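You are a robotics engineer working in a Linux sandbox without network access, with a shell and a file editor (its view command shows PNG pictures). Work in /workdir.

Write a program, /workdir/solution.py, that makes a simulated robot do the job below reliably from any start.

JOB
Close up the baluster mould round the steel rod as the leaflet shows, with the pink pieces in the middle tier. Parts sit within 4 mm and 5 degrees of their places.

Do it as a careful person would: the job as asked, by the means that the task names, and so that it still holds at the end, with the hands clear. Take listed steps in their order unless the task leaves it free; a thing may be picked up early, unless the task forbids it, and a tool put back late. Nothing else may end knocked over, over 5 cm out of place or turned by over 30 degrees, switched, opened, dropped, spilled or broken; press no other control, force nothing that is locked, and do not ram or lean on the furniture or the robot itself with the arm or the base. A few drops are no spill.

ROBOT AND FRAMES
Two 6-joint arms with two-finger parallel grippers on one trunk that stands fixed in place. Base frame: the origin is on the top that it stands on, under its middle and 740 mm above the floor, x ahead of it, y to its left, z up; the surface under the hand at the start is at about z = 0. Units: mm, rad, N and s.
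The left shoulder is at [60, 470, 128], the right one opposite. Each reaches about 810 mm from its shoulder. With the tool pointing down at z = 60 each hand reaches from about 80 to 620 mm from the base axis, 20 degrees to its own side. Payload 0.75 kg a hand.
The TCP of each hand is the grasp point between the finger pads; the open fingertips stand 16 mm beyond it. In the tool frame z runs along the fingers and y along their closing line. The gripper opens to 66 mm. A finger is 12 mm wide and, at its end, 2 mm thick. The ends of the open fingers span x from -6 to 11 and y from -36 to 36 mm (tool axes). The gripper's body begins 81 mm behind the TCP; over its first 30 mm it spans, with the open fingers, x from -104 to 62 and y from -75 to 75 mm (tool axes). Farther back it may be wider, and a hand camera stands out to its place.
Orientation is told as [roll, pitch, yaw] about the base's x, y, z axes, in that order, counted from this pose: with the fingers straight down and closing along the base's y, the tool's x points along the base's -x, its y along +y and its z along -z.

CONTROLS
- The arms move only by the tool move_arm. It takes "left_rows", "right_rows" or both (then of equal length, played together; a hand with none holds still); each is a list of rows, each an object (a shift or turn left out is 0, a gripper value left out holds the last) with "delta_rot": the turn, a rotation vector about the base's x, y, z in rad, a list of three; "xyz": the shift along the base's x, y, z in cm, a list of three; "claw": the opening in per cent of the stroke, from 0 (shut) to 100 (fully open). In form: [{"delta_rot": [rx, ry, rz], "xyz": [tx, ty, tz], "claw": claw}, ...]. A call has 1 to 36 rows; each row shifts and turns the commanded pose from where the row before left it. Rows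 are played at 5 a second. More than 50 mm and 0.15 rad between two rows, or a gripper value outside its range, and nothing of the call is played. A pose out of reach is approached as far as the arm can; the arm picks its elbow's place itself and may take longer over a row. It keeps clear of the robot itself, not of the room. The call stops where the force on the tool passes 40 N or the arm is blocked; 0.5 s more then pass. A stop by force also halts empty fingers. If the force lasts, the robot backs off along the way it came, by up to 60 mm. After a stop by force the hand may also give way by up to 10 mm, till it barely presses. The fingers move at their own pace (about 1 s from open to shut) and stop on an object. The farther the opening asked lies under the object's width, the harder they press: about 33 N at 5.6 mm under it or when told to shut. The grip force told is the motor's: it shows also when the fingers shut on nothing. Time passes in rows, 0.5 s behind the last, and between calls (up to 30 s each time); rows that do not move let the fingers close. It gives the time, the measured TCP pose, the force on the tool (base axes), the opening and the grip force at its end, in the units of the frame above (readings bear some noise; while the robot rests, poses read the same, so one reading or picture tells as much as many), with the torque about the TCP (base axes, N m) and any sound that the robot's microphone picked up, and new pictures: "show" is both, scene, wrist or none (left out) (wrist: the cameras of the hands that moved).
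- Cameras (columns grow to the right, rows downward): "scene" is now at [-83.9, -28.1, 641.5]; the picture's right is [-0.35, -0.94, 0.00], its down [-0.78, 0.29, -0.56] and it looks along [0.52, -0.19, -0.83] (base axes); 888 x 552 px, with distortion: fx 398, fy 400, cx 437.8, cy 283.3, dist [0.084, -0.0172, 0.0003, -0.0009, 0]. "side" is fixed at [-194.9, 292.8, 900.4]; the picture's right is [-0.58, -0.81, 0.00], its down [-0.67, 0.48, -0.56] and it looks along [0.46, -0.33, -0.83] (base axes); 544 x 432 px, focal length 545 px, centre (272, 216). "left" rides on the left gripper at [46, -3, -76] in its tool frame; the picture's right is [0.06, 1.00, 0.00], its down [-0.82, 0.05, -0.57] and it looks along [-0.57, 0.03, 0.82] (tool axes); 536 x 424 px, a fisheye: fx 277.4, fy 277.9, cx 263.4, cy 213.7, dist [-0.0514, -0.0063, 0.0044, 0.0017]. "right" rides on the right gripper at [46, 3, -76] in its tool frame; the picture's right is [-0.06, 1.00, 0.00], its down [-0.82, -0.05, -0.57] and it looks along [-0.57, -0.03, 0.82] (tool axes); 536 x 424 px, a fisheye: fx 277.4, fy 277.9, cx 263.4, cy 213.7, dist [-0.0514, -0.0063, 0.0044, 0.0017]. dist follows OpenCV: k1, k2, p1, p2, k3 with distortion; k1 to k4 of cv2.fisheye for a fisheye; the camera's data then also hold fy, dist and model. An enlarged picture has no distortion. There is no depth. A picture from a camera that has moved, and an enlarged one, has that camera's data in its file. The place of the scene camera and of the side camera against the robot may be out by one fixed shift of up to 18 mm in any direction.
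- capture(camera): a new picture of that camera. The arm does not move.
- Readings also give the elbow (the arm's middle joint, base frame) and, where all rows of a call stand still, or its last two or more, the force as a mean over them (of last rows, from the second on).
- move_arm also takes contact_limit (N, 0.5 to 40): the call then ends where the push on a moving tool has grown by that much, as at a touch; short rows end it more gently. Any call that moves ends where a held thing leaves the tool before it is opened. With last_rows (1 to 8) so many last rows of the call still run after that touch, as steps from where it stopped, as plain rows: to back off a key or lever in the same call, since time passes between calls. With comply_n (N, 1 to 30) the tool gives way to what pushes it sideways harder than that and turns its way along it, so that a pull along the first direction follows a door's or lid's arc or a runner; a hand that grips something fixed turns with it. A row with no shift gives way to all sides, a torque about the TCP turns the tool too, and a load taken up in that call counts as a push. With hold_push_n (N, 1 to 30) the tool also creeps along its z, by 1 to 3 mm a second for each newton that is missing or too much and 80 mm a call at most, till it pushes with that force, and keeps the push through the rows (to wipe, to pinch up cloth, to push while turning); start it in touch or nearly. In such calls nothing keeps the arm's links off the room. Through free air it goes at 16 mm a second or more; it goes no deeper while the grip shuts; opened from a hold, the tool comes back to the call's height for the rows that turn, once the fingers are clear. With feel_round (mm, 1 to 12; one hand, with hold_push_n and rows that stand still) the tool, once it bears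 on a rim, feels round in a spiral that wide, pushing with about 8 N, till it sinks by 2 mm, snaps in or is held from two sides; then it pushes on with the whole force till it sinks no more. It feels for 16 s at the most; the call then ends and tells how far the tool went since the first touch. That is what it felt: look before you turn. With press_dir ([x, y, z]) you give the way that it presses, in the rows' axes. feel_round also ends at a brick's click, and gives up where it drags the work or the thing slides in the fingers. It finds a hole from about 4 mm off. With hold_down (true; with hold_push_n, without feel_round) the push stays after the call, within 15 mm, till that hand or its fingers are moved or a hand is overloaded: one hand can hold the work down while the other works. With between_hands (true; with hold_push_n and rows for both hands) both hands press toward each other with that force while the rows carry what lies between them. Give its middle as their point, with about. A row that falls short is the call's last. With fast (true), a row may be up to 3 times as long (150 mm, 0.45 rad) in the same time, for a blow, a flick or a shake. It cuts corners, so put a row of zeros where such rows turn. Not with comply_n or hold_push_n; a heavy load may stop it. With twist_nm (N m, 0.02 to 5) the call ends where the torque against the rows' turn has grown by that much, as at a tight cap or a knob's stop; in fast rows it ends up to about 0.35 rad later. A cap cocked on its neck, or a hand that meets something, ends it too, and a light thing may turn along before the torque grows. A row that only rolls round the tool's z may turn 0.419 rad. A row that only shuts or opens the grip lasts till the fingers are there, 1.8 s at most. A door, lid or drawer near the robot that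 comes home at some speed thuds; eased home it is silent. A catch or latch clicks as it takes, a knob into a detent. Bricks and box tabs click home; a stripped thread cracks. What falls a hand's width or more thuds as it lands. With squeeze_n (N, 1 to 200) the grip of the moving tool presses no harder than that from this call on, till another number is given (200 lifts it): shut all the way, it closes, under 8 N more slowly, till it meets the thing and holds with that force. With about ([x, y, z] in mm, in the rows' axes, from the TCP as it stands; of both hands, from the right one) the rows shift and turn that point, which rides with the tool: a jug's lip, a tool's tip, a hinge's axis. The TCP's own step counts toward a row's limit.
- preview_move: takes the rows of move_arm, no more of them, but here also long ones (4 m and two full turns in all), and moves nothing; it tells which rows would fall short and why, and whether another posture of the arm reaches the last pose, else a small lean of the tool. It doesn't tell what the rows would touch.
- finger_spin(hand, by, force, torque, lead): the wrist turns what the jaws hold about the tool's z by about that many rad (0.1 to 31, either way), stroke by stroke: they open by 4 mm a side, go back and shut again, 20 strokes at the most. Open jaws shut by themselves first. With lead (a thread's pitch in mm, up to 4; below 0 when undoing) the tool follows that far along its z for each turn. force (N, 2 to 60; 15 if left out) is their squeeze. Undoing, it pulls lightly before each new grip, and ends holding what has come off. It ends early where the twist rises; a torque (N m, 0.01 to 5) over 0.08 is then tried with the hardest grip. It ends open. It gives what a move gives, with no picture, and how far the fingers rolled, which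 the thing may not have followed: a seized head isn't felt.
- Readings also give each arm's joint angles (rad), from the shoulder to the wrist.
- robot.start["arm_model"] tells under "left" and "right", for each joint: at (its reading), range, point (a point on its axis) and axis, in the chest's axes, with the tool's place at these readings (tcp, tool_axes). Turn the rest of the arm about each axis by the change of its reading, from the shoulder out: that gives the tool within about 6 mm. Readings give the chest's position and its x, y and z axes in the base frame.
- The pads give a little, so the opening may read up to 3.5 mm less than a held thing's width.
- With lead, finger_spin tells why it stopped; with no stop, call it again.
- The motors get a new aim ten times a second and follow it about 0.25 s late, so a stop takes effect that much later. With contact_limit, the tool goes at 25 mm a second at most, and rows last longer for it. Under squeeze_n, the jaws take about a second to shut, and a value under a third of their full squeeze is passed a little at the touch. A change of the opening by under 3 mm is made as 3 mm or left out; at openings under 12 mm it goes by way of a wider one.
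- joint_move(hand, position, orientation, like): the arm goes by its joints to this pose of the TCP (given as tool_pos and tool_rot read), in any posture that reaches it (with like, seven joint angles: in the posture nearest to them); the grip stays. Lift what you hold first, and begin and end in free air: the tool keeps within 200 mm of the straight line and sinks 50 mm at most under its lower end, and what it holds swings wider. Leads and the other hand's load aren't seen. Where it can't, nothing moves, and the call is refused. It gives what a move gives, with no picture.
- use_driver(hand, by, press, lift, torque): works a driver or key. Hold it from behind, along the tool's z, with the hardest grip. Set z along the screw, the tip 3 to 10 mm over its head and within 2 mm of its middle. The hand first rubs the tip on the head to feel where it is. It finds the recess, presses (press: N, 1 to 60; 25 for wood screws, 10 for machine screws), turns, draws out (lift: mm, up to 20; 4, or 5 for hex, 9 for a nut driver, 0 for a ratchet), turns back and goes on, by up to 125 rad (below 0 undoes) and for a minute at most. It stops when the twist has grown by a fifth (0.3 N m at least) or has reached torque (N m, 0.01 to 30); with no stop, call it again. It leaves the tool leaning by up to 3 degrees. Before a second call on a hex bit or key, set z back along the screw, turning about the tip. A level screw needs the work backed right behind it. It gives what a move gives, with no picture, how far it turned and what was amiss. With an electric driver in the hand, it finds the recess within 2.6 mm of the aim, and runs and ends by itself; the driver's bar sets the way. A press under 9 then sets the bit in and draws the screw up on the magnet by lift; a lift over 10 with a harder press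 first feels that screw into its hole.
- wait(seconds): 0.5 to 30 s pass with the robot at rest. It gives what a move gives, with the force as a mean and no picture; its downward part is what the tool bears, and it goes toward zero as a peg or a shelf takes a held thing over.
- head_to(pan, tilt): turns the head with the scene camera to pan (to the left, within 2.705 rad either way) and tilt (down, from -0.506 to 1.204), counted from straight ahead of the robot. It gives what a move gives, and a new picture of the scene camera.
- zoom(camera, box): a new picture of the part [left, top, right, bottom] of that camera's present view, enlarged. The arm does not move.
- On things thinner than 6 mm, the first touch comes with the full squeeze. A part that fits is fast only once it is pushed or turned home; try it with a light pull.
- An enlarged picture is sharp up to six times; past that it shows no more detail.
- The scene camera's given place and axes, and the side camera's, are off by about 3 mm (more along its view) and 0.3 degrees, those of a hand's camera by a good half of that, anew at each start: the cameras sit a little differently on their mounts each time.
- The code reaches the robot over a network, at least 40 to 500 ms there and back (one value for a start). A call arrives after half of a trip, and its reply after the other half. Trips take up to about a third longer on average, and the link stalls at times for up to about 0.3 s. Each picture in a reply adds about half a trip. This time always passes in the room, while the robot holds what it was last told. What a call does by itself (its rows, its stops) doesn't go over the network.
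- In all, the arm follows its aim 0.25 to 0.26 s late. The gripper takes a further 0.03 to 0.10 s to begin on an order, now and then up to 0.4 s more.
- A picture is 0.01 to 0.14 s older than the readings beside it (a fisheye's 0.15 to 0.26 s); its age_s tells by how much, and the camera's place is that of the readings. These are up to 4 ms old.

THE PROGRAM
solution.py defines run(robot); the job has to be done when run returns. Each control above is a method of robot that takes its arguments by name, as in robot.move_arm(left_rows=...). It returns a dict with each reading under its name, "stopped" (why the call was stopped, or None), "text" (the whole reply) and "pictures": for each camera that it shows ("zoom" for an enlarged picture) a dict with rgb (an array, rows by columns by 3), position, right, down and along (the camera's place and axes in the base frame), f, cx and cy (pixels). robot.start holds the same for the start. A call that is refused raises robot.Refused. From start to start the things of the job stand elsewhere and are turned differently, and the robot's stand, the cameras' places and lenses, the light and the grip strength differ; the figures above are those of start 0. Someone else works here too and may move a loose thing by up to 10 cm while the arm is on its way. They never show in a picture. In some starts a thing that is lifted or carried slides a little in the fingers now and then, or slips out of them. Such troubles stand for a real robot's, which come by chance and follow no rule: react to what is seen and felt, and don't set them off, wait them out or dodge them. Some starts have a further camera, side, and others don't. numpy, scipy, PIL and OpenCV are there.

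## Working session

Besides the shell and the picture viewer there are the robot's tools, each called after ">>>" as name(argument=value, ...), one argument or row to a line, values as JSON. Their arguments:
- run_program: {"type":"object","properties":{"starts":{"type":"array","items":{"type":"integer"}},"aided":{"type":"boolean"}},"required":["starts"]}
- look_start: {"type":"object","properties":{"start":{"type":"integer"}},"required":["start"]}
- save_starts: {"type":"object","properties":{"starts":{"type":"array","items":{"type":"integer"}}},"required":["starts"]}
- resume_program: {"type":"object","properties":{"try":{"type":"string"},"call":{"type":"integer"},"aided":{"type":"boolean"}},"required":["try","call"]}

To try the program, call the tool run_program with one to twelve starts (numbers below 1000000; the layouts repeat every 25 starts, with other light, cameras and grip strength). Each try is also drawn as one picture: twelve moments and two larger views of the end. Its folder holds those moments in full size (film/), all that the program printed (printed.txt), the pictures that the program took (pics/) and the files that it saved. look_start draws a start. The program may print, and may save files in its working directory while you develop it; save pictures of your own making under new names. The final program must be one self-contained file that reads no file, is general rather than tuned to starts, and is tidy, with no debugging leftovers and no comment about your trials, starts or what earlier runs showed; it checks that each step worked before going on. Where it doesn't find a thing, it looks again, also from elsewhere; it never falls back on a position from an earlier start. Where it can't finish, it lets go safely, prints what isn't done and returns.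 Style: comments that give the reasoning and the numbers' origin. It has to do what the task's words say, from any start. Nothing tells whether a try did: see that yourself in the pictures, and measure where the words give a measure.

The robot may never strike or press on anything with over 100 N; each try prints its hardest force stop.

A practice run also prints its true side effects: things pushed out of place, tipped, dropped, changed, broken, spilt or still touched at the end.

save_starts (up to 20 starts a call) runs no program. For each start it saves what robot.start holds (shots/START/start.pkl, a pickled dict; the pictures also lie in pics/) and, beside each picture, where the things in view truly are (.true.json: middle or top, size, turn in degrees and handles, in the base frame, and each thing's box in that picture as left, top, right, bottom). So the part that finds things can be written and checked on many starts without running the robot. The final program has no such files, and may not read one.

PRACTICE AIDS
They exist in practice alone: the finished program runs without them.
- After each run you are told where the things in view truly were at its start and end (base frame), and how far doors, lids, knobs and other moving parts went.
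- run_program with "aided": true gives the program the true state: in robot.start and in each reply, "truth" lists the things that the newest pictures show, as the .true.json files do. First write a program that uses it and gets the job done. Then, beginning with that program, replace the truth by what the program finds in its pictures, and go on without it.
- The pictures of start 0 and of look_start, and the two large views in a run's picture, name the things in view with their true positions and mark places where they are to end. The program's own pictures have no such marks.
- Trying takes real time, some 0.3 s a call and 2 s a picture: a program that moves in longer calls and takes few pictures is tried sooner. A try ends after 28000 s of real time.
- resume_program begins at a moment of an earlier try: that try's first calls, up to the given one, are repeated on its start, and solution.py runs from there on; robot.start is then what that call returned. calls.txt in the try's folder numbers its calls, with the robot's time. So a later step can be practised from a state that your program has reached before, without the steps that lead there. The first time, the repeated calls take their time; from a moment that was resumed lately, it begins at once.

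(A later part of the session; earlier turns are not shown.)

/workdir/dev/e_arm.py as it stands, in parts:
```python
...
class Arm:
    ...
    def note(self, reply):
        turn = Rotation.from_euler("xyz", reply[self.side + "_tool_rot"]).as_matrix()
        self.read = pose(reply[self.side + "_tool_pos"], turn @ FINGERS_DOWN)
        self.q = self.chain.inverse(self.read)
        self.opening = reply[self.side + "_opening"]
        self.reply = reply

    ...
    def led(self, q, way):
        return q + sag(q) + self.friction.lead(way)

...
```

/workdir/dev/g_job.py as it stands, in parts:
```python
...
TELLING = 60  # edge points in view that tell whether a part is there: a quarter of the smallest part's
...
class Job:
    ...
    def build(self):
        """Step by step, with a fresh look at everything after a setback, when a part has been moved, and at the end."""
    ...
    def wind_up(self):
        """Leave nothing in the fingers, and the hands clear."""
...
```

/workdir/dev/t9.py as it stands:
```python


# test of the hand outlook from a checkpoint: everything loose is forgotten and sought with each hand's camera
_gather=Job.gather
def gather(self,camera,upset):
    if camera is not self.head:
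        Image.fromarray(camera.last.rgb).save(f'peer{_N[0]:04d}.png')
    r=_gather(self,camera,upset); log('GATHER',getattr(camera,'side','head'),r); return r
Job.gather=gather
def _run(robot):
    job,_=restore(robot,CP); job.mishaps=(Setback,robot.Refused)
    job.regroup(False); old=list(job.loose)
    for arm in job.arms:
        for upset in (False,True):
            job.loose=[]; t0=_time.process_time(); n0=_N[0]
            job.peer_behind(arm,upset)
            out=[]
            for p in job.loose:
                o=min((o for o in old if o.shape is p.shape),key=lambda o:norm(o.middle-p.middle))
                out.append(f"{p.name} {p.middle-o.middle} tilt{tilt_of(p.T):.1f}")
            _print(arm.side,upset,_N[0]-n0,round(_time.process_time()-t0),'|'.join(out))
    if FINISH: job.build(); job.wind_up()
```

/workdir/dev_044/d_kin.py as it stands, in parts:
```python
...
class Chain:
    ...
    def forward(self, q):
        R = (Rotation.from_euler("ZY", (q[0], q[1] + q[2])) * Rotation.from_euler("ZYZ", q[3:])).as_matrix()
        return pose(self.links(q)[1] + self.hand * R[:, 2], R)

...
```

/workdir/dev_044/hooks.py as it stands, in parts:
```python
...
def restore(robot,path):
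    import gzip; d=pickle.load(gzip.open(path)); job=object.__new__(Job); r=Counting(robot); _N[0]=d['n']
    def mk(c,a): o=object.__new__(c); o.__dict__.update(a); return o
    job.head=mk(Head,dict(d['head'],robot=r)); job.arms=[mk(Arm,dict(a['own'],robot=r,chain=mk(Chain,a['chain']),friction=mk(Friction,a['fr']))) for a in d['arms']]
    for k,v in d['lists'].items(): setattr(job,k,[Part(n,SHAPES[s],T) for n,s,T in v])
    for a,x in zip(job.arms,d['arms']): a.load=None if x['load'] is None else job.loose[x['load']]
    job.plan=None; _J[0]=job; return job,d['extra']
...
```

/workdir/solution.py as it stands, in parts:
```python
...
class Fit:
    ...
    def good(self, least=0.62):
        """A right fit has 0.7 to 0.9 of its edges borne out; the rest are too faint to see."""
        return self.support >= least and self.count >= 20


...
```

View /workdir/v/a.png

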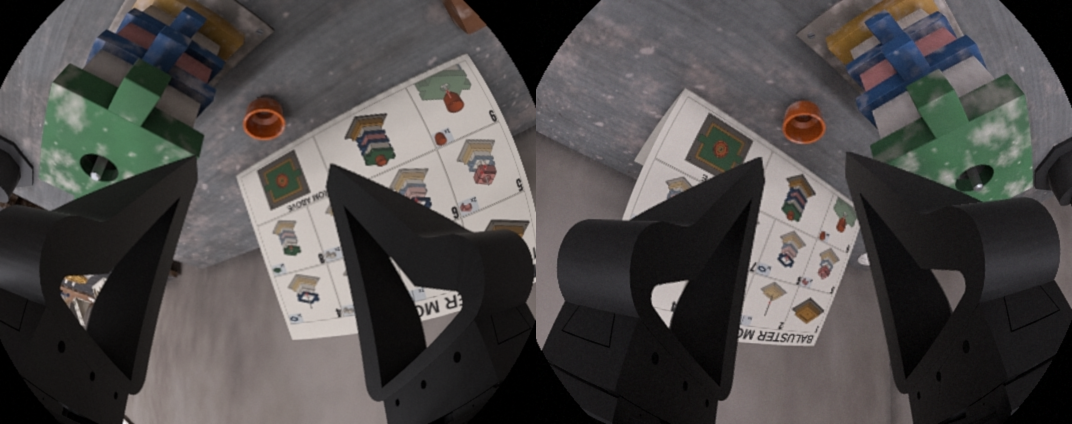

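>>> resume_program(
  try="046_start229",
  call=451,
)

```text
start 229: the program ran to its end; ended at 1004 s after 117 calls; force stops 0; side effects: none; picture: runs/048_start229/film.png
truly, at the start (base frame, mm): steel rod middle [482.0, 307.0, 101.0], turned -88.0 degrees; white mould piece middle [157.0, 144.0, 25.0], turned -93.0 degrees; white mould piece middle [413.0, 364.0, 25.0], turned 89.0 degrees; blue frame middle [275.0, -183.0, 8.0], turned -15.0 degrees; pink mould piece middle [234.0, 323.0, 25.0], turned -101.0 degrees; pink mould piece middle [467.0, 159.0, 25.0], turned 101.0 degrees; blue frame middle [249.0, -396.0, 8.0], turned -161.0 degrees; white mould piece middle [289.0, 187.0, 25.0], turned -78.0 degrees; white mould piece middle [322.0, 360.0, 25.0], turned 79.0 degrees; green top plate middle [466.0, -203.0, 10.0], turned -93.0 degrees; pouring spout middle [473.0, -2.0, 19.0], turned -168.0 degrees; rod holder middle [482.0, 307.0, 18.0], turned -88.0 degrees
truly, at the end (base frame, mm): steel rod middle [320.0, 0.0, 105.0], turned -103.0 degrees; white mould piece middle [157.0, 144.0, 25.0], turned -93.0 degrees; white mould piece middle [299.0, -1.0, 55.0], turned 90.0 degrees; blue frame middle [321.0, -1.0, 80.0], turned -90.0 degrees; pink mould piece middle [342.0, -1.0, 105.0], turned -90.0 degrees; pink mould piece middle [299.0, -1.0, 105.0], turned 90.0 degrees; blue frame middle [321.0, 0.0, 130.0], turned 90.0 degrees; white mould piece middle [343.0, -1.0, 55.0], turned -90.0 degrees; white mould piece middle [322.0, 360.0, 25.0], turned 79.0 degrees; green top plate middle [466.0, -203.0, 10.0], turned -93.0 degrees; pouring spout middle [473.0, -2.0, 19.0], turned -168.0 degrees; rod holder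 middle [481.0, 307.0, 18.0], turned -88.0 degrees
left False 15 9 top plate [ 0.5 -1.3  0.1] tilt0.3|spout [-0.2 -0.2  0.3] tilt0.2
left True 39 20 top plate [-0.4 -0.9 -0.5] tilt0.3|spout [-0.3 -0.2 -0.4] tilt0.2
right False 15 9 white half [-0.2  0.5  0.7] tilt0.2|top plate [-0.1  0.4 -0.3] tilt0.1|spout [-0.3  0.3  0.3] tilt0.0
right True 40 23 white half [ 1.8 -0.3  0.1] tilt0.0|top plate [ 0.6 -0.4  0.4] tilt0.3|spout [ 1.1 -0.3  0.6] tilt0.3
left 4 calls 568 real 247 cpu 63
```

```bash
cd /workdir && cat > /tmp/cfg.py <<'E'
def _run(robot):
    job,_=restore(robot,'/workdir/runs/046_start229/cp0565.gz'); job.mishaps=(Setback,robot.Refused)
    for arm in job.arms:
        arm.note(robot.start); arm.command=arm.chain.forward(arm.led(arm.q,0))
    job.build(); job.wind_up()
E
./build.sh dev/hooks.py dev/t9.py /tmp/cfg.py
```

```text
2225 solution.py
```

>>> resume_program(
  try="045_start229",
  call=484,
)

```text
start 229: the program ran to its end; ended at 1078 s after 55 calls; force stops 0; side effects: none; picture: runs/049_start229/film.png
truly, at the start (base frame, mm): steel rod middle [482.0, 307.0, 101.0], turned -88.0 degrees; white mould piece middle [157.0, 144.0, 25.0], turned -93.0 degrees; white mould piece middle [413.0, 364.0, 25.0], turned 89.0 degrees; blue frame middle [275.0, -183.0, 8.0], turned -15.0 degrees; pink mould piece middle [234.0, 323.0, 25.0], turned -101.0 degrees; pink mould piece middle [467.0, 159.0, 25.0], turned 101.0 degrees; blue frame middle [249.0, -396.0, 8.0], turned -161.0 degrees; white mould piece middle [289.0, 187.0, 25.0], turned -78.0 degrees; white mould piece middle [322.0, 360.0, 25.0], turned 79.0 degrees; green top plate middle [466.0, -203.0, 10.0], turned -93.0 degrees; pouring spout middle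 [473.0, -2.0, 19.0], turned -168.0 degrees; rod holder middle [482.0, 307.0, 18.0], turned -88.0 degrees
truly, at the end (base frame, mm): steel rod middle [320.0, 0.0, 105.0], turned -105.0 degrees; white mould piece middle [343.0, -1.0, 155.0], turned -90.0 degrees; white mould piece middle [299.0, -1.0, 55.0], turned 90.0 degrees; blue frame middle [320.0, -1.0, 80.0], turned -89.0 degrees; pink mould piece middle [343.0, -1.0, 105.0], turned -89.0 degrees; pink mould piece middle [299.0, -1.0, 105.0], turned 91.0 degrees; blue frame middle [321.0, -1.0, 130.0], turned 91.0 degrees; white mould piece middle [343.0, 0.0, 55.0], turned -90.0 degrees; white mould piece middle [299.0, -1.0, 155.0], turned 90.0 degrees; green top plate middle [320.0, -1.0, 182.0], turned -90.0 degrees; pouring spout middle [319.0, -1.0, 201.0], turned -168.0 degrees; rod holder middle [482.0, 307.0, 18.0], turned -88.0 degrees
setback: the spout isn't where it should be
left 0 calls 620 real 154 cpu 27
```

```bash
cd /workdir; grep -n "STOCK\|GATHER\|PRINT\|PICK\|there?\|cand" runs/049_start229/log.txt | cut -c1-220; diff -ru dev_044 dev -x '*.txt' -x 't9.py' -x '__pycache__' | grep -v '^Only' | head -260
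```

```text
1:[566 t972]   there? spout True 0.00/0
3:[568 t972] PICK spout right lean30u cost2.4 [468.6 -12.9  -0.1] r[  0.   -0.1 -89.7] entry (0, 0, 50.5)
6:[571 t985] PRINT setback: the spout isn't where it should be
8:[574 t994]   there? spout False 0.00/0
9:[577 t994]    cand orange [ 475.2 -135.2   21.8] r[ 0. 84. 90.] -> 0.33/133 [ 471.8 -134.3   21.8] r[-0.2 84.1 95.4]
10:[577 t994]    cand orange [ 471.8 -134.3   21.8] r[-0.2 84.1 95.4] -> 0.34/132 [ 471.8 -134.4   22.1] r[-15.6  85.   78.8]
11:[578 t994]    cand orange [474.3 -97.7  21.8] r[  0.  84. -80.] -> 0.34/88 [473.4 -92.3  21.8] r[ -0.1  83.9 -89.5]
12:[578 t994]    cand orange [473.4 -92.3  21.8] r[ -0.1  83.9 -89.5] -> 0.36/87 [473.6 -91.3  24.2] r[120.6  88.9  21.3]
13:[579 t994]    cand orange [479.3 -96.4  21.8] r[   0.   84. -110.] -> 0.32/162 [481.7 -98.6  22. ] r[  -0.    84.  -116.4]
14:[579 t994]    cand orange [481.7 -98.6  22. ] r[  -0.    84.  -116.4] -> 0.34/159 [479.5 -98.   24.3] r[   8.5   83.7 -107.9]
15:[580 t994]    cand orange [ 487.4 -100.2   21.8] r[  -0.   84. -140.] -> 0.33/124 [489.  -97.8  21.8] r[  -0.1   83.9 -142.1]
16:[580 t994]    cand orange [489.  -97.8  21.8] r[  -0.1   83.9 -142.1] -> 0.37/128 [489.9 -97.9  17.1] r[   3.9   78.5 -135.5]
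17:[581 t994]    cand orange [ 476.6 -138.8   21.8] r[ -0.  84. 110.] -> 0.31/132 [ 477.4 -136.5   21.7] r[ -0.   84.1 109.2]
18:[581 t994]    cand orange [ 477.4 -136.5   21.7] r[ -0.   84.1 109.2] -> 0.36/134 [ 479.5 -136.9   21.8] r[  9.5  89.2 118.8]
19:[582 t994]    cand orange [ 442.  -114.6   21.8] r[ 0. 84.  0.] -> 0.51/73 [ 445.1 -110.2   21.8] r[ 0.1 84.  -4.7]
20:[582 t994]    cand orange [ 445.1 -110.2   21.8] r[ 0.1 84.  -4.7] -> 0.77/85 [ 444.9 -107.8   24.4] r[-150.9   86.3 -164.2]
21:[583 t994]    cand orange [ 463.2 -134.    21.8] r[-0. 84. 60.] -> 0.41/95 [ 461.  -136.2   21.8] r[ 0.  84.  68.7]
22:[583 t994]    cand orange [ 461.  -136.2   21.8] r[ 0.  84.  68.7] -> 0.43/94 [ 460.  -136.1   23.2] r[ 0.7 85.  69.5]
23:[584 t994]    cand orange [ 465.6 -115.2    0. ] r[0. 0. 0.] -> 0.96/121 [ 467.4 -113.3    0.1] r[-0.   0.   0.5]
24:[584 t994] GATHER head True
25:[584 t994] STOCK leaflet [554.5  45.7  -0. ] -95 | rod holder [478.1 295.2   0.2] 2 | spout [ 467.4 -113.3    0.1] 1 | base [315.3 -10.7   0. ] -90
27:[586 t994] PICK spout right lean20d cost2.6 [ 467.4 -113.3    0.1] r[ -0.   -0.  -89.5] entry (0, 0, 50.5)
52:[620 t1077] GATHER head True
53:[620 t1077] STOCK leaflet [554.5  45.7  -0. ] -95 | rod holder [478.1 295.2   0.2] 2 | base [315.3 -10.7   0. ] -90
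54:[620 t1077] PRINT left 0 calls 620 real 154 cpu 27
diff -ru -x '*.txt' -x t9.py -x __pycache__ dev_044/c_vision.py dev/c_vision.py
--- dev_044/c_vision.py	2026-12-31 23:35:26.562384744 +0000
+++ dev/c_vision.py	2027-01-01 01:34:22.729269965 +0000
@@ -330,6 +330,15 @@
     return sorted(found, key=lambda f: -f[0])
 
 
+def enlarged(robot, camera, view, bodies):
+    """A new picture round some parts in a camera's view: six times, which is still sharp, or as much as holds them."""
+    pixels = view.project(np.concatenate([apply(T, shape.points) for shape, T in bodies]))
+    low, high = pixels.min(0) - 14, pixels.max(0) + 14
+    size = np.round(view.size * np.clip(((high - low) / view.size).max(), 1 / 6, 1))
+    corner = np.round(np.clip((low + high - size) / 2, 0, view.size - size))
+    return robot.zoom(camera=camera, box=[int(v) for v in np.r_[corner, corner + size]])["pictures"]["zoom"]
+
+
 class Head:
     """The scene camera. `frame` takes out the error of its told place, once the base has been seen."""
 
@@ -344,13 +353,12 @@
         return View(self.picture, self.frame, self.grey)
 
     def wide(self, angles):
-        """A new picture with the head at this pan and tilt."""
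+        """Take a new picture with the head at this pan and tilt."""
         if angles == self.angles:
             reply = self.robot.capture(camera="scene")
         else:
             reply = self.robot.head_to(pan=float(angles[0]), tilt=float(angles[1]))
         self.picture, self.angles = reply["pictures"]["scene"], angles
-        return self.last
 
     def settle(self, frame):
         """Take the present view, with this correction, as the usual one."""
@@ -366,13 +374,6 @@
             self.wide(angles)
 
     def close(self, *bodies):
-        """An enlarged picture round some parts: six times, which is still sharp, or as much as holds them."""
-        view = self.last
-        pixels = view.project(np.concatenate([apply(T, shape.points) for shape, T in bodies]))
-        low, high = pixels.min(0) - 14, pixels.max(0) + 14
-        size = np.round(view.size * np.clip(((high - low) / view.size).max(), 1 / 6, 1))
-        corner = np.round(np.clip((low + high - size) / 2, 0, view.size - size))
-        reply = self.robot.zoom(camera="scene", box=[int(v) for v in np.r_[corner, corner + size]])
-        return View(reply["pictures"]["zoom"], self.frame, self.grey)
+        return View(enlarged(self.robot, "scene", self.last, bodies), self.frame, self.grey)
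 
 
diff -ru -x '*.txt' -x t9.py -x __pycache__ dev_044/e_arm.py dev/e_arm.py
--- dev_044/e_arm.py	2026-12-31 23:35:26.562598264 +0000
+++ dev/e_arm.py	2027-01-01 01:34:22.729503835 +0000
@@ -59,7 +59,8 @@
         self.error = np.zeros(6)
         self.note(robot.start)
         self.command = self.chain.forward(self.q + sag(self.q))
-        self.grey = table_grey(robot.start["pictures"][side])
+        self.picture = robot.start["pictures"][side]
+        self.grey = table_grey(self.picture)
 
     def note(self, reply):
         turn = Rotation.from_euler("xyz", reply[self.side + "_tool_rot"]).as_matrix()
@@ -231,7 +232,15 @@
     def view(self, picture):
         return View(picture, self.true @ inv(self.read), self.grey)
 
+    @property
+    def last(self):
+        return self.view(self.picture)
+
     def look(self):
-        return self.view(self.send([{}], self.command, show="wrist")["pictures"][self.side])
+        self.picture = self.send([{}], self.command, show="wrist")["pictures"][self.side]
+        return self.last
+
+    def close(self, *bodies):
+        return self.view(enlarged(self.robot, self.side, self.last, bodies))
 
 
diff -ru -x '*.txt' -x t9.py -x __pycache__ dev_044/f_plan.py dev/f_plan.py
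--- dev_044/f_plan.py	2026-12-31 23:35:26.563048754 +0000
+++ dev/f_plan.py	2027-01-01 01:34:22.729604625 +0000
@@ -2,6 +2,7 @@
 class Part:
     def __init__(self, name, shape, T):
         self.name, self.shape, self.T = name, shape, T
+        self.missed = False  # a hand's camera has looked for it there in vain
 
     @property
     def middle(self):
diff -ru -x '*.txt' -x t9.py -x __pycache__ dev_044/g_job.py dev/g_job.py
--- dev_044/g_job.py	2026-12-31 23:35:26.563173404 +0000
+++ dev/g_job.py	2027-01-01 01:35:44.180364131 +0000
@@ -16,6 +16,7 @@
         SPOUT: [(0, 0, 1), (180, 0, 1), (0, 84, 360)], ROD: [(0, 90, 180)], BASE: [(0, 0, 180)], HOLDER: [(0, 0, 90)]}
 ROUND = (ROD, SPOUT)
 OVER_ROD = (FRAME, PLATE, SPOUT)
+TELLING = 60  # edge points in view that tell whether a part is there: a quarter of the smallest part's
 PARKED = np.array([0, -0.15, 1.57, 0, 1.72, 0])  # drawn in, fingers down, outside the scene camera's view of the parts
 # A tier's second half goes in tipped back on the rear edge of its foot, which leaves room for a finger between it
 # and its mate. At 12 degrees its shoulder just meets the rim. Let go, it rocks forward into its place.
@@ -121,26 +122,28 @@
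         return self.stack[0].T @ flat(0, 0, step.height, step.turn)
 
     # ------------------------------------------------------------------------- finding
-    def find(self, view, shape, count, upset=False, sigma=spread((6, 6, 0.6), (0.3, 0.3, 6)), within=on_table):
-        """Up to `count` parts of a kind that aren't known yet, each borne out by an enlarged picture."""
+    def find(self, camera, shape, count, upset=False, sigma=spread((6, 6, 0.6), (0.3, 0.3, 6)), within=on_table):
+        """Up to `count` new parts of a kind in the head's or an arm's last picture, each borne out once enlarged."""
         def apart(T, poses):
             return all(norm(apply(T, shape.middle) - apply(other, shape.middle)) > 45 for other in poses)
 
         # A fallen part looks much alike from several sides, so more guesses are tried, and a better fit is asked.
         tries, angle, enough = (count + 29, 0.3, 0.8) if upset else (count + 7, 0.6, 0.7)
         known, hidden = [thing.T for thing in self.things if thing.shape is shape], bodies(self.things)
+        covering = bodies(thing for thing in self.things if thing.shape is shape or thing in self.stack)
         sure, fits, tried = [], [], []
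-        for _, T in sightings(view, shape, stances(shape, upset), within, [(shape, T) for T in known]):
+        for _, T in sightings(camera.last, shape, stances(shape, upset), within, covering):
             if not apart(T, known + sure + [old for old in tried if norm(between(T, old)[3:]) < angle]):
                 continue
             tried.append(T)
-            close = self.head.close((shape, T))
+            close = camera.close((shape, T))
             fit = search(close, shape, T, sigma, hidden)[0]
             if upset and 0.3 < fit.support < enough:  # it may lean on another thing
                 askew = search(close, shape, fit.T, spread(4, 5), hidden)[0]
                 fit = askew if askew.good(max(fit.support + 0.1, 0.75)) else fit
-            fits.append(fit)
-            sure += [fit.T] * int(fit.good(enough))
+            if fit.count >= TELLING:
+                fits.append(fit)
+                sure += [fit.T] * int(fit.good(enough))
             if len(sure) == count or len(tried) == tries:
                 break
         found = []
@@ -150,17 +153,18 @@
         return found[:count]
 
     def outlooks(self):
-        """Wide pictures: the usual one, then with the head turned to either side and toward the robot's own foot."""
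+        """The head with a new wide picture: as usual, then turned to either side and toward the robot's own foot."""
         pan, tilt = self.head.home
         for angles in ((pan, tilt), (pan + 0.5, tilt), (pan - 0.5, tilt), (pan, 1.2)):
-            yield self.head.wide(angles)
+            self.head.wide(angles)
+            yield self.head
 
     def survey(self):
         """Find the base, which is screwed down level and so tells the scene camera's error, then all the rest."""
         for arm in self.arms:  # up first: the hands start only a little above the rod
             arm.sweep([arm.q + [0, -0.2, 0.08, 0, 0.1, 0], np.r_[arm.q[0], PARKED[1:]], PARKED])
-        for view in self.outlooks():
-            found = self.find(view, BASE, 1, sigma=spread(10, (1, 1, 6)))
+        for camera in self.outlooks():
+            found = self.find(camera, BASE, 1, sigma=spread(10, (1, 1, 6)))
             if found:
                 break
         else:
@@ -186,12 +190,12 @@
         return any(part is arm.load for arm in self.arms)
 
     def still_there(self, part):
-        """Whether an enlarged picture bears out a part's pose, or shows too little of it to tell."""
+        """Whether an enlarged picture bears out a part's pose. A hidden part is trusted till a hand misses it."""
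         if self.is_held(part):
             return True
         view, hidden = self.close_up(part)
         fit = polish(view, part.shape, part.T, slop(part), hidden)
-        return fit.good(needed(part.shape, 0.55)) or fit.count < 60
+        return fit.good(needed(part.shape, 0.55)) or (fit.count < TELLING and not part.missed)
 
     def trace(self, part):
         """A part let go or lost above the table may be home, or askew in its seat. If not, it is sought anew."""
@@ -213,18 +217,18 @@
         self.loose.remove(part)
         self.stack.append(part)
 
-    def fallen_rod(self, view):
-        """The rod on the table, if this wide picture shows it."""
+    def fallen_rod(self, camera):
+        """The rod on the table, if this camera shows it."""
         def in_the_open(point, margin):  # the foot of the base, of the leaflet or of the wall would pass for a rod
             return on_table(point, margin) and point[0] < back + margin and room.gaps(point[None])[0] > 10 - margin
 
         room, hidden, found = Room(self.things), bodies(self.things), []
         back = 50 + min([thing.T[0, 3] for thing in self.others if thing.shape is LEAFLET], default=620)
-        for T in self.find(view, ROD, 6, True, within=in_the_open):
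+        for T in self.find(camera, ROD, 6, True, within=in_the_open):
             # A rod fits much better where it is than a length further on, whereas a streak in the table runs on.
-            close = self.head.close((ROD, T @ pose(UP * -100)), (ROD, T @ pose(UP * 100)))
+            close = camera.close((ROD, T @ pose(UP * -100)), (ROD, T @ pose(UP * 100)))
             beyond = max(polish(close, ROD, T @ pose(UP * z), spread(1, 0.7), hidden).support for z in (-195, 195))
-            close = self.head.close((ROD, T @ pose(UP * -40)), (ROD, T @ pose(UP * 40)))
+            close = camera.close((ROD, T @ pose(UP * -40)), (ROD, T @ pose(UP * 40)))
             fits = [polish(close, ROD, R, spread(1.5, 0.7), hidden) for R in rests(T, close, hidden)]
             found += [(fit.support * min(fit.count / 200, 1) ** 0.3 - beyond, fit.T) for fit in fits]
         worth, T = max(found, key=first, default=(0, None))
@@ -237,6 +241,31 @@
             return next(filter(None, map(self.fallen_rod, self.outlooks())), rods)
         return rods
 
+    def gather(self, camera, upset):
+        """Add the missing things that this camera shows. Tells whether none is missing any more."""
+        for shape, name in NAMES.items():
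+            if self.missing(shape):
+                found = [Part(name, shape, T) for T in self.find(camera, shape, self.missing(shape), upset)]
+                (self.others if shape is HOLDER else self.loose).extend(found)
+        return not any(map(self.missing, NAMES))
+
+    def peer_behind(self, arm, upset):
+        """`gather` with a hand's camera, from above and beside the patch of table that the stack hides from the head.
+
+        The fingers stay 30 mm above the rod, and lean so that the patch shows beyond their tips.
+        """
+        top = self.stack[-1]
+        self.head.face(top)
+        patch = self.head.last.on_level(self.head.last.project(top.middle), 0)[0]
+        toward = arm.chain.shoulder - patch
+        hand = pose(patch, rot(UP * np.arctan2(toward[1], toward[0]))) @ leaning((150, 0, 230), 25, False)
+        if not arm.load and strain(arm, [hand])[0] < np.inf:
+            with suppress(Setback):
+                self.travel(arm, arm.joints(hand))
+                self.sight_loose(arm, top, True, spread(0, 0))  # the stack tells where the hand truly is
+                self.gather(arm, upset)
+            self.park(arm)
+
     def take_stock(self, upset):
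         """With the arms parked: keep the things that are still in their places, and look for the rest."""
         astray = [part for part in self.loose if part.bottom > 9 and not self.is_held(part)]
@@ -250,13 +279,10 @@
         top, step = self.stack[-1], STEPS[len(self.stack) - 2]
         if top in astray and top.shape not in (WHITE, PINK) and share_of_limits(top, self.seat(step)) > 0.8:
             self.loose.append(self.stack.pop())  # it has dropped into its seat untrued, and is fitted anew
-        for view in self.outlooks():
-            for shape, name in NAMES.items():
-                if self.missing(shape):
-                    found = [Part(name, shape, T) for T in self.find(view, shape, self.missing(shape), upset)]
-                    (self.others if shape is HOLDER else self.loose).extend(found)
-            if not any(map(self.missing, NAMES)):
-                break
+        if not any(self.gather(camera, upset) for camera in self.outlooks()):
+            for arm in self.arms:
+                if any(map(self.missing, NAMES)):
+                    self.peer_behind(arm, upset)
         if self.missing(ROD):
             self.loose += self.find_rod(upset)
 
@@ -319,7 +345,8 @@
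                 trial = self.settle(arm, wrist, scene, free, marks, T @ inv(part.T), best[3] @ inv(arm.true))
                 best = max(best, trial, key=first)
         _, merit, found, hand = best
-        if merit < needed(part.shape, 0.58):
+        part.missed = merit < needed(part.shape, 0.58)
+        if part.missed:
             raise Setback(f"the {part.name} isn't where it should be")
         part.T = found[part]
         arm.is_at(hand)
```

```bash
cd /workdir && python3 - <<'E'
exec(open('/workdir/dev/ed.txt').read())
e=Ed('g_job.py')
e.rep('''            if fit.count >= TELLING:
                fits.append(fit)
                sure += [fit.T] * int(fit.good(enough))
''','''            if fit.count >= TELLING:
                fits.append(fit)
            if fit.count >= 2 * TELLING and fit.good(enough):  # half hidden, a wrong pose may fit nearly as well
                sure.append(fit.T)
''')
E
awk 'length>120{print FILENAME": "FNR}' dev/[a-z]_*.py; ./build.sh; rm -rf dev_050; cp -r dev dev_050; cp solution.py dev_050/solution_clean.txt; grep -n "open(\|pickle\|truth\|import " solution.py
```

```text
2051 solution.py
9:import copy
10:from collections import namedtuple
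11:from contextlib import suppress
12:from functools import cache
13:from itertools import islice
15:import cv2
16:import numpy as np
17:from scipy.spatial.transform import Rotation
1508:        def in_the_open(point, margin):  # the foot of the base, of the leaflet or of the wall would pass for a rod
```

>>> run_program(
  starts=[236,237,238,239,240,241,242,243,244,245,246,247],
)

```text
start 236: the program ran to its end; ended at 933 s after 498 calls; force stops 0; side effects: none; picture: runs/050_start236/film.png
truly, at the start (base frame, mm): steel rod middle [541.0, 308.0, 101.0], turned -71.0 degrees; white mould piece middle [178.0, 94.0, 25.0], turned -113.0 degrees; white mould piece middle [408.0, 321.0, 25.0], turned 102.0 degrees; blue frame middle [158.0, -98.0, 8.0], turned -88.0 degrees; pink mould piece middle [148.0, 242.0, 25.0], turned -55.0 degrees; pink mould piece middle [457.0, 196.0, 25.0], turned 117.0 degrees; blue frame middle [233.0, -320.0, 8.0], turned 35.0 degrees; white mould piece middle [307.0, 203.0, 25.0], turned -76.0 degrees; white mould piece middle [313.0, 343.0, 25.0], turned 95.0 degrees; green top plate middle [437.0, -191.0, 10.0], turned 107.0 degrees; pouring spout middle [589.0, -347.0, 19.0], turned -180.0 degrees; leaflet middle [657.0, 39.0, 133.0], turned -91.0 degrees; rod holder middle [541.0, 308.0, 18.0], turned -71.0 degrees
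truly, at the end (base frame, mm): steel rod middle [320.0, 0.0, 105.0], turned -103.0 degrees; white mould piece middle [342.0, 0.0, 55.0], turned -89.0 degrees; white mould piece middle [298.0, 0.0, 55.0], turned 91.0 degrees; blue frame middle [319.0, 1.0, 130.0], turned -89.0 degrees; pink mould piece middle [341.0, 1.0, 105.0], turned -88.0 degrees; pink mould piece middle [297.0, -1.0, 105.0], turned 92.0 degrees; blue frame middle [320.0, 0.0, 80.0], turned -88.0 degrees; white mould piece middle [341.0, 1.0, 155.0], turned -89.0 degrees; white mould piece middle [297.0, 1.0, 155.0], turned 91.0 degrees; green top plate middle [320.0, 1.0, 182.0], turned 91.0 degrees; pouring spout middle [320.0, 0.0, 201.0], turned -150.0 degrees; rod holder middle [541.0, 308.0, 18.0], turned -71.0 degrees
setback: the spout isn't where it should be
the mould is closed

start 237: the program ran to its end; ended at 1021 s after 592 calls; force stops 0; side effects: none; picture: runs/050_start237/film.png
truly, at the start (base frame, mm): steel rod middle [519.0, 301.0, 101.0], turned -57.0 degrees; white mould piece middle [183.0, 202.0, 25.0], turned -80.0 degrees; white mould piece middle [388.0, 396.0, 25.0], turned 86.0 degrees; blue frame middle [237.0, -109.0, 8.0], turned 177.0 degrees; pink mould piece middle [162.0, 327.0, 25.0], turned -59.0 degrees; pink mould piece middle [415.0, 271.0, 25.0], turned 77.0 degrees; blue frame middle [125.0, -277.0, 8.0], turned 35.0 degrees; white mould piece middle [312.0, 234.0, 25.0], turned -106.0 degrees; white mould piece middle [305.0, 399.0, 25.0], turned 90.0 degrees; green top plate middle [423.0, -130.0, 10.0], turned 94.0 degrees; pouring spout middle [550.0, -304.0, 19.0], turned -155.0 degrees; rod holder middle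 [519.0, 301.0, 18.0], turned -57.0 degrees; leaflet middle [627.0, 14.0, 133.0], turned -86.0 degrees
truly, at the end (base frame, mm): steel rod middle [320.0, 50.0, 105.0], turned -105.0 degrees; white mould piece middle [299.0, 50.0, 155.0], turned -90.0 degrees; white mould piece middle [299.0, 50.0, 55.0], turned 90.0 degrees; blue frame middle [321.0, 51.0, 80.0], turned 90.0 degrees; pink mould piece middle [299.0, 51.0, 105.0], turned 90.0 degrees; pink mould piece middle [344.0, 51.0, 105.0], turned -90.0 degrees; blue frame middle [322.0, 50.0, 130.0], turned -90.0 degrees; white mould piece middle [343.0, 51.0, 55.0], turned -90.0 degrees; white mould piece middle [343.0, 49.0, 155.0], turned -90.0 degrees; green top plate middle [321.0, 49.0, 182.0], turned 90.0 degrees; pouring spout middle [320.0, 49.0, 201.0], turned 170.0 degrees; rod holder middle [518.0, 301.0, 18.0], turned -57.0 degrees
setback: something holds the right arm back
setback: it left the fingers
setback: the white half isn't where it should be
the mould is closed

start 238: the program ran to its end; ended at 607 s after 363 calls; force stops 0; side effects: none; picture: runs/050_start238/film.png
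truly, at the start (base frame, mm): steel rod middle [475.0, 164.0, 101.0], turned -113.0 degrees; white mould piece middle [111.0, 24.0, 25.0], turned -89.0 degrees; white mould piece middle [400.0, 286.0, 25.0], turned 88.0 degrees; blue frame middle [144.0, -242.0, 8.0], turned 9.0 degrees; pink mould piece middle [120.0, 280.0, 25.0], turned -106.0 degrees; pink mould piece middle [491.0, 31.0, 25.0], turned 74.0 degrees; blue frame middle [238.0, -452.0, 8.0], turned 71.0 degrees; white mould piece middle [257.0, 118.0, 25.0], turned -65.0 degrees; white mould piece middle [315.0, 307.0, 25.0], turned 117.0 degrees; green top plate middle [447.0, -213.0, 10.0], turned 62.0 degrees; pouring spout middle [492.0, -417.0, 19.0], turned -175.0 degrees; rod holder middle [475.0, 164.0, 18.0], turned -113.0 degrees; leaflet middle [654.0, -73.0, 133.0], turned -89.0 degrees
truly, at the end (base frame, mm): steel rod middle [320.0, -50.0, 105.0], turned -121.0 degrees; white mould piece middle [111.0, 24.0, 25.0], turned -89.0 degrees; white mould piece middle [400.0, 286.0, 25.0], turned 88.0 degrees; blue frame middle [321.0, -50.0, 80.0], turned -90.0 degrees; pink mould piece middle [120.0, 280.0, 25.0], turned -106.0 degrees; pink mould piece middle [491.0, 31.0, 25.0], turned 74.0 degrees; blue frame middle [238.0, -452.0, 8.0], turned 71.0 degrees; white mould piece middle [343.0, -49.0, 55.0], turned -90.0 degrees; white mould piece middle [299.0, -50.0, 55.0], turned 90.0 degrees; green top plate middle [447.0, -213.0, 10.0], turned 62.0 degrees; pouring spout middle [492.0, -417.0, 19.0], turned -175.0 degrees; rod holder middle [475.0, 164.0, 18.0], turned -113.0 degrees
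setback: the pink half isn't where it should be
setback: the pink half isn't where it should be
setback: the pink half isn't where it should be
setback: the pink half isn't where it should be
setback: the pink half isn't where it should be
setback: the pink half isn't where it should be
setback: the pink half isn't where it should be
setback: the pink half isn't where it should be
not done: far half of tier 2, near half of tier 2, upper frame, far half of tier 3, near half of tier 3, top plate, spout

start 239: the program ran to its end; ended at 1009 s after 542 calls; force stops 0; side effects: none; picture: runs/050_start239/film.png
truly, at the start (base frame, mm): steel rod middle [475.0, 103.0, 101.0], turned -89.0 degrees; white mould piece middle [147.0, 82.0, 25.0], turned -111.0 degrees; white mould piece middle [397.0, 204.0, 25.0], turned 92.0 degrees; blue frame middle [288.0, -272.0, 8.0], turned -167.0 degrees; pink mould piece middle [160.0, 222.0, 25.0], turned -80.0 degrees; pink mould piece middle [473.0, -8.0, 25.0], turned 102.0 degrees; blue frame middle [328.0, -509.0, 8.0], turned 169.0 degrees; white mould piece middle [303.0, 65.0, 25.0], turned -76.0 degrees; white mould piece middle [329.0, 228.0, 25.0], turned 99.0 degrees; green top plate middle [462.0, -307.0, 10.0], turned 89.0 degrees; pouring spout middle [584.0, -397.0, 19.0], turned -2.0 degrees; rod holder middle [475.0, 103.0, 18.0], turned -89.0 degrees; leaflet middle [649.0, -100.0, 133.0], turned -90.0 degrees
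truly, at the end (base frame, mm): steel rod middle [320.0, -100.0, 105.0], turned -104.0 degrees; white mould piece middle [342.0, -99.0, 155.0], turned -90.0 degrees; white mould piece middle [299.0, -100.0, 55.0], turned 90.0 degrees; blue frame middle [321.0, -99.0, 80.0], turned 90.0 degrees; pink mould piece middle [343.0, -99.0, 105.0], turned -90.0 degrees; pink mould piece middle [298.0, -100.0, 105.0], turned 90.0 degrees; blue frame middle [320.0, -99.0, 130.0], turned 91.0 degrees; white mould piece middle [343.0, -100.0, 55.0], turned -90.0 degrees; white mould piece middle [298.0, -100.0, 155.0], turned 90.0 degrees; green top plate middle [320.0, -100.0, 182.0], turned 90.0 degrees; pouring spout middle [320.0, -100.0, 201.0], turned 28.0 degrees
setback: the white half isn't where it should be
the mould is closed

start 240: the program ran to its end; ended at 905 s after 484 calls; force stops 0; side effects: none; picture: runs/050_start240/film.png
truly, at the start (base frame, mm): steel rod middle [573.0, 248.0, 101.0], turned -113.0 degrees; white mould piece middle [133.0, 48.0, 25.0], turned -98.0 degrees; white mould piece middle [392.0, 337.0, 25.0], turned 103.0 degrees; blue frame middle [224.0, -215.0, 8.0], turned -141.0 degrees; pink mould piece middle [151.0, 223.0, 25.0], turned -126.0 degrees; pink mould piece middle [467.0, 144.0, 25.0], turned 125.0 degrees; blue frame middle [510.0, -461.0, 8.0], turned 9.0 degrees; white mould piece middle [275.0, 175.0, 25.0], turned -111.0 degrees; white mould piece middle [305.0, 358.0, 25.0], turned 102.0 degrees; green top plate middle [456.0, -230.0, 10.0], turned -81.0 degrees; pouring spout middle [293.0, -474.0, 19.0], turned 78.0 degrees; leaflet middle [651.0, -44.0, 133.0], turned -94.0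 degrees; rod holder middle [573.0, 248.0, 18.0], turned -113.0 degrees
truly, at the end (base frame, mm): steel rod middle [320.0, 0.0, 105.0], turned -164.0 degrees; white mould piece middle [343.0, 1.0, 55.0], turned -90.0 degrees; white mould piece middle [299.0, 1.0, 55.0], turned 90.0 degrees; blue frame middle [321.0, 0.0, 80.0], turned 91.0 degrees; pink mould piece middle [343.0, 0.0, 105.0], turned -90.0 degrees; pink mould piece middle [299.0, -1.0, 105.0], turned 91.0 degrees; blue frame middle [321.0, 0.0, 130.0], turned 90.0 degrees; white mould piece middle [342.0, 0.0, 155.0], turned -90.0 degrees; white mould piece middle [298.0, 0.0, 155.0], turned 90.0 degrees; green top plate middle [319.0, -1.0, 182.0], turned -90.0 degrees; pouring spout middle [318.0, -1.0, 201.0], turned 77.0 degrees; rod holder middle [573.0, 248.0, 18.0], turned -113.0 degrees
the mould is closed

start 241: the program ran to its end; ended at 1048 s after 583 calls; force stops 0; side effects: none; picture: runs/050_start241/film.png
truly, at the start (base frame, mm): steel rod middle [524.0, 357.0, 101.0], turned -65.0 degrees; white mould piece middle [172.0, 155.0, 25.0], turned -85.0 degrees; white mould piece middle [416.0, 406.0, 25.0], turned 77.0 degrees; blue frame middle [261.0, -104.0, 8.0], turned -17.0 degrees; pink mould piece middle [257.0, 485.0, 25.0], turned -99.0 degrees; pink mould piece middle [451.0, 174.0, 25.0], turned 123.0 degrees; blue frame middle [151.0, -297.0, 8.0], turned 118.0 degrees; white mould piece middle [268.0, 297.0, 25.0], turned -92.0 degrees; white mould piece middle [331.0, 438.0, 25.0], turned 83.0 degrees; green top plate middle [445.0, -100.0, 10.0], turned -87.0 degrees; pouring spout middle [352.0, -303.0, 19.0], turned -49.0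 degrees; rod holder middle [524.0, 357.0, 18.0], turned -65.0 degrees
truly, at the end (base frame, mm): steel rod middle [320.0, 100.0, 105.0], turned -105.0 degrees; white mould piece middle [342.0, 99.0, 55.0], turned -90.0 degrees; white mould piece middle [298.0, 100.0, 55.0], turned 90.0 degrees; blue frame middle [320.0, 99.0, 80.0], turned -91.0 degrees; pink mould piece middle [342.0, 98.0, 105.0], turned -91.0 degrees; pink mould piece middle [298.0, 99.0, 105.0], turned 89.0 degrees; blue frame middle [320.0, 98.0, 130.0], turned -91.0 degrees; white mould piece middle [342.0, 98.0, 155.0], turned -91.0 degrees; white mould piece middle [298.0, 99.0, 155.0], turned 89.0 degrees; green top plate middle [321.0, 99.0, 182.0], turned -91.0 degrees; pouring spout middle [321.0, 100.0, 201.0], turned -107.0 degrees; rod holder middle [525.0, 357.0, 18.0], turned -65.0 degrees
setback: it left the fingers
setback: the frame isn't where it should be
setback: the frame isn't where it should be
setback: the right arm fell short of its goal
the mould is closed

start 242: the program ran to its end; ended at 1013 s after 522 calls; force stops 0; side effects: none; picture: runs/050_start242/film.png
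truly, at the start (base frame, mm): steel rod middle [464.0, 108.0, 101.0], turned -88.0 degrees; white mould piece middle [204.0, 84.0, 25.0], turned -98.0 degrees; white mould piece middle [421.0, 269.0, 25.0], turned 95.0 degrees; blue frame middle [150.0, -142.0, 8.0], turned 79.0 degrees; pink mould piece middle [124.0, 231.0, 25.0], turned -118.0 degrees; pink mould piece middle [511.0, -41.0, 25.0], turned 117.0 degrees; blue frame middle [370.0, -478.0, 8.0], turned -157.0 degrees; white mould piece middle [308.0, 83.0, 25.0], turned -98.0 degrees; white mould piece middle [313.0, 264.0, 25.0], turned 100.0 degrees; green top plate middle [443.0, -282.0, 10.0], turned 112.0 degrees; pouring spout middle [626.0, -411.0, 19.0], turned -35.0 degrees; rod holder middle [464.0, 108.0, 18.0], turned -88.0 degrees; leaflet middle [673.0, -71.0, 133.0], turned -90.0 degrees
truly, at the end (base frame, mm): steel rod middle [320.0, -100.0, 105.0], turned -104.0 degrees; white mould piece middle [341.0, -102.0, 155.0], turned -90.0 degrees; white mould piece middle [299.0, -101.0, 55.0], turned 90.0 degrees; blue frame middle [320.0, -102.0, 130.0], turned 91.0 degrees; pink mould piece middle [342.0, -102.0, 105.0], turned -89.0 degrees; pink mould piece middle [298.0, -102.0, 105.0], turned 91.0 degrees; blue frame middle [320.0, -101.0, 80.0], turned 90.0 degrees; white mould piece middle [342.0, -100.0, 55.0], turned -90.0 degrees; white mould piece middle [297.0, -102.0, 155.0], turned 90.0 degrees; green top plate middle [319.0, -101.0, 182.0], turned 90.0 degrees; pouring spout middle [320.0, -101.0, 201.0], turned 53.0 degrees
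the mould is closed

start 243: the program ran to its end; ended at 860 s after 501 calls; force stops 0; side effects: none; picture: runs/050_start243/film.png
truly, at the start (base frame, mm): steel rod middle [587.0, 148.0, 101.0], turned -66.0 degrees; white mould piece middle [238.0, 136.0, 25.0], turned -79.0 degrees; white mould piece middle [396.0, 278.0, 25.0], turned 81.0 degrees; blue frame middle [162.0, -219.0, 8.0], turned 104.0 degrees; pink mould piece middle [113.0, 240.0, 25.0], turned -59.0 degrees; pink mould piece middle [424.0, 106.0, 25.0], turned 102.0 degrees; blue frame middle [289.0, -432.0, 8.0], turned -87.0 degrees; white mould piece middle [319.0, 108.0, 25.0], turned -89.0 degrees; white mould piece middle [313.0, 249.0, 25.0], turned 88.0 degrees; green top plate middle [458.0, -234.0, 10.0], turned 91.0 degrees; pouring spout middle [477.0, -435.0, 19.0], turned -91.0 degrees; rod holder middle [587.0, 148.0, 18.0], turned -66.0 degrees; leaflet middle [643.0, -121.0, 133.0], turned -89.0 degrees
truly, at the end (base frame, mm): steel rod middle [320.0, -50.0, 105.0], turned -124.0 degrees; white mould piece middle [343.0, -50.0, 155.0], turned -90.0 degrees; white mould piece middle [298.0, -50.0, 55.0], turned 90.0 degrees; blue frame middle [321.0, -51.0, 130.0], turned 91.0 degrees; pink mould piece middle [343.0, -50.0, 105.0], turned -90.0 degrees; pink mould piece middle [299.0, -51.0, 105.0], turned 90.0 degrees; blue frame middle [320.0, -51.0, 80.0], turned -89.0 degrees; white mould piece middle [342.0, -50.0, 55.0], turned -90.0 degrees; white mould piece middle [299.0, -50.0, 155.0], turned 90.0 degrees; green top plate middle [320.0, -51.0, 182.0], turned 90.0 degrees; pouring spout middle [320.0, -51.0, 201.0], turned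 -118.0 degrees
the mould is closed

start 244: the program ran to its end; ended at 1175 s after 566 calls; force stops 0; side effects: none; picture: runs/050_start244/film.png
truly, at the start (base frame, mm): steel rod middle [568.0, 264.0, 101.0], turned -94.0 degrees; white mould piece middle [234.0, 211.0, 25.0], turned -88.0 degrees; white mould piece middle [409.0, 364.0, 25.0], turned 83.0 degrees; blue frame middle [146.0, -20.0, 8.0], turned 72.0 degrees; pink mould piece middle [195.0, 332.0, 25.0], turned -75.0 degrees; pink mould piece middle [490.0, 137.0, 25.0], turned 70.0 degrees; blue frame middle [204.0, -354.0, 8.0], turned -169.0 degrees; white mould piece middle [309.0, 205.0, 25.0], turned -79.0 degrees; white mould piece middle [321.0, 338.0, 25.0], turned 79.0 degrees; green top plate middle [413.0, -281.0, 10.0], turned -94.0 degrees; pouring spout middle [390.0, -494.0, 19.0], turned -4.0 degrees; rod holder middle [568.0, 264.0, 18.0], turned -94.0 degrees; leaflet middle [666.0, -47.0, 133.0], turned -92.0 degrees
truly, at the end (base frame, mm): steel rod middle [320.0, 0.0, 105.0], turned -145.0 degrees; white mould piece middle [342.0, 0.0, 55.0], turned -90.0 degrees; white mould piece middle [298.0, -1.0, 55.0], turned 90.0 degrees; blue frame middle [321.0, 0.0, 80.0], turned 90.0 degrees; pink mould piece middle [300.0, -1.0, 105.0], turned 90.0 degrees; pink mould piece middle [344.0, -1.0, 105.0], turned -90.0 degrees; blue frame middle [322.0, 0.0, 130.0], turned 90.0 degrees; white mould piece middle [343.0, -1.0, 155.0], turned -90.0 degrees; white mould piece middle [299.0, 0.0, 155.0], turned 90.0 degrees; green top plate middle [320.0, -1.0, 182.0], turned -90.0 degrees; pouring spout middle [319.0, -1.0, 201.0], turned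 -35.0 degrees; rod holder middle [565.0, 265.0, 18.0], turned -94.0 degrees
the mould is closed

start 245: the program ran to its end; ended at 901 s after 512 calls; force stops 0; side effects: none; picture: runs/050_start245/film.png
truly, at the start (base frame, mm): steel rod middle [492.0, 341.0, 101.0], turned -103.0 degrees; white mould piece middle [146.0, 227.0, 25.0], turned -65.0 degrees; white mould piece middle [394.0, 484.0, 25.0], turned 76.0 degrees; blue frame middle [268.0, -59.0, 8.0], turned 167.0 degrees; pink mould piece middle [231.0, 461.0, 25.0], turned -81.0 degrees; pink mould piece middle [433.0, 213.0, 25.0], turned 117.0 degrees; blue frame middle [176.0, -244.0, 8.0], turned -125.0 degrees; white mould piece middle [317.0, 296.0, 25.0], turned -77.0 degrees; white mould piece middle [298.0, 434.0, 25.0], turned 91.0 degrees; green top plate middle [454.0, -142.0, 10.0], turned -85.0 degrees; pouring spout middle [314.0, -307.0, 19.0], turned 15.0 degrees; rod holder middle [492.0, 341.0, 18.0], turned -103.0 degrees
truly, at the end (base frame, mm): steel rod middle [320.0, 100.0, 105.0], turned -150.0 degrees; white mould piece middle [300.0, 100.0, 155.0], turned 91.0 degrees; white mould piece middle [298.0, 100.0, 55.0], turned 90.0 degrees; blue frame middle [321.0, 100.0, 80.0], turned 91.0 degrees; pink mould piece middle [343.0, 101.0, 105.0], turned -89.0 degrees; pink mould piece middle [299.0, 100.0, 105.0], turned 91.0 degrees; blue frame middle [321.0, 101.0, 130.0], turned 91.0 degrees; white mould piece middle [342.0, 100.0, 55.0], turned -90.0 degrees; white mould piece middle [343.0, 101.0, 155.0], turned -89.0 degrees; green top plate middle [321.0, 100.0, 182.0], turned -89.0 degrees; pouring spout middle [320.0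, 100.0, 201.0], turned -46.0 degrees; rod holder middle [493.0, 341.0, 18.0], turned -103.0 degrees
the mould is closed

start 246: the program ran to its end; ended at 915 s after 535 calls; force stops 0; side effects: none; picture: runs/050_start246/film.png
truly, at the start (base frame, mm): steel rod middle [500.0, 232.0, 101.0], turned -123.0 degrees; white mould piece middle [156.0, 75.0, 25.0], turned -131.0 degrees; white mould piece middle [402.0, 264.0, 25.0], turned 83.0 degrees; blue frame middle [138.0, -216.0, 8.0], turned 8.0 degrees; pink mould piece middle [168.0, 249.0, 25.0], turned -99.0 degrees; pink mould piece middle [372.0, 131.0, 25.0], turned 92.0 degrees; blue frame middle [259.0, -536.0, 8.0], turned 101.0 degrees; white mould piece middle [301.0, 99.0, 25.0], turned -94.0 degrees; white mould piece middle [325.0, 254.0, 25.0], turned 80.0 degrees; green top plate middle [404.0, -323.0, 10.0], turned -163.0 degrees; pouring spout middle [462.0, -556.0, 19.0], turned 96.0 degrees; rod holder middle [500.0, 232.0, 18.0], turned -123.0 degrees; leaflet middle [658.0, -64.0, 133.0], turned -95.0 degrees
truly, at the end (base frame, mm): steel rod middle [320.0, -100.0, 105.0], turned -120.0 degrees; white mould piece middle [343.0, -101.0, 55.0], turned -90.0 degrees; white mould piece middle [299.0, -101.0, 55.0], turned 90.0 degrees; blue frame middle [320.0, -101.0, 130.0], turned 91.0 degrees; pink mould piece middle [343.0, -100.0, 105.0], turned -89.0 degrees; pink mould piece middle [299.0, -101.0, 105.0], turned 91.0 degrees; blue frame middle [320.0, -100.0, 80.0], turned 90.0 degrees; white mould piece middle [342.0, -100.0, 155.0], turned -90.0 degrees; white mould piece middle [299.0, -100.0, 155.0], turned 90.0 degrees; green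 top plate middle [320.0, -101.0, 182.0], turned 90.0 degrees; pouring spout middle [319.0, -102.0, 201.0], turned 98.0 degrees; rod holder middle [500.0, 232.0, 18.0], turned -123.0 degrees
setback: the left arm can't reach there
setback: it left the fingers
the mould is closed

start 247: the program ran to its end; ended at 919 s after 524 calls; force stops 0; side effects: none; picture: runs/050_start247/film.png
truly, at the start (base frame, mm): steel rod middle [494.0, 132.0, 101.0], turned -115.0 degrees; white mould piece middle [131.0, 40.0, 25.0], turned -115.0 degrees; white mould piece middle [417.0, 247.0, 25.0], turned 83.0 degrees; blue frame middle [109.0, -185.0, 8.0], turned 130.0 degrees; pink mould piece middle [123.0, 229.0, 25.0], turned -123.0 degrees; pink mould piece middle [461.0, 11.0, 25.0], turned 70.0 degrees; blue frame middle [277.0, -504.0, 8.0], turned 52.0 degrees; white mould piece middle [265.0, 75.0, 25.0], turned -67.0 degrees; white mould piece middle [320.0, 203.0, 25.0], turned 57.0 degrees; green top plate middle [396.0, -292.0, 10.0], turned -90.0 degrees; pouring spout middle [500.0, -485.0, 19.0], turned 24.0 degrees; leaflet middle [634.0, -165.0, 133.0], turned -87.0 degrees; rod holder middle [494.0, 132.0, 18.0], turned -115.0 degrees
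truly, at the end (base frame, mm): steel rod middle [320.0, -100.0, 105.0], turned -112.0 degrees; white mould piece middle [342.0, -100.0, 55.0], turned -89.0 degrees; white mould piece middle [298.0, -101.0, 55.0], turned 91.0 degrees; blue frame middle [320.0, -100.0, 80.0], turned 91.0 degrees; pink mould piece middle [342.0, -100.0, 105.0], turned -89.0 degrees; pink mould piece middle [298.0, -101.0, 105.0], turned 91.0 degrees; blue frame middle [320.0, -101.0, 130.0], turned -89.0 degrees; white mould piece middle [342.0, -100.0, 155.0], turned -89.0 degrees; white mould piece middle [298.0, -101.0, 155.0], turned 91.0 degrees; green top plate middle [319.0, -101.0, 182.0], turned -89.0 degrees; pouring spout middle [320.0, -100.0, 201.0], turned 51.0 degrees
setback: the white half isn't where it should be
the mould is closed
```

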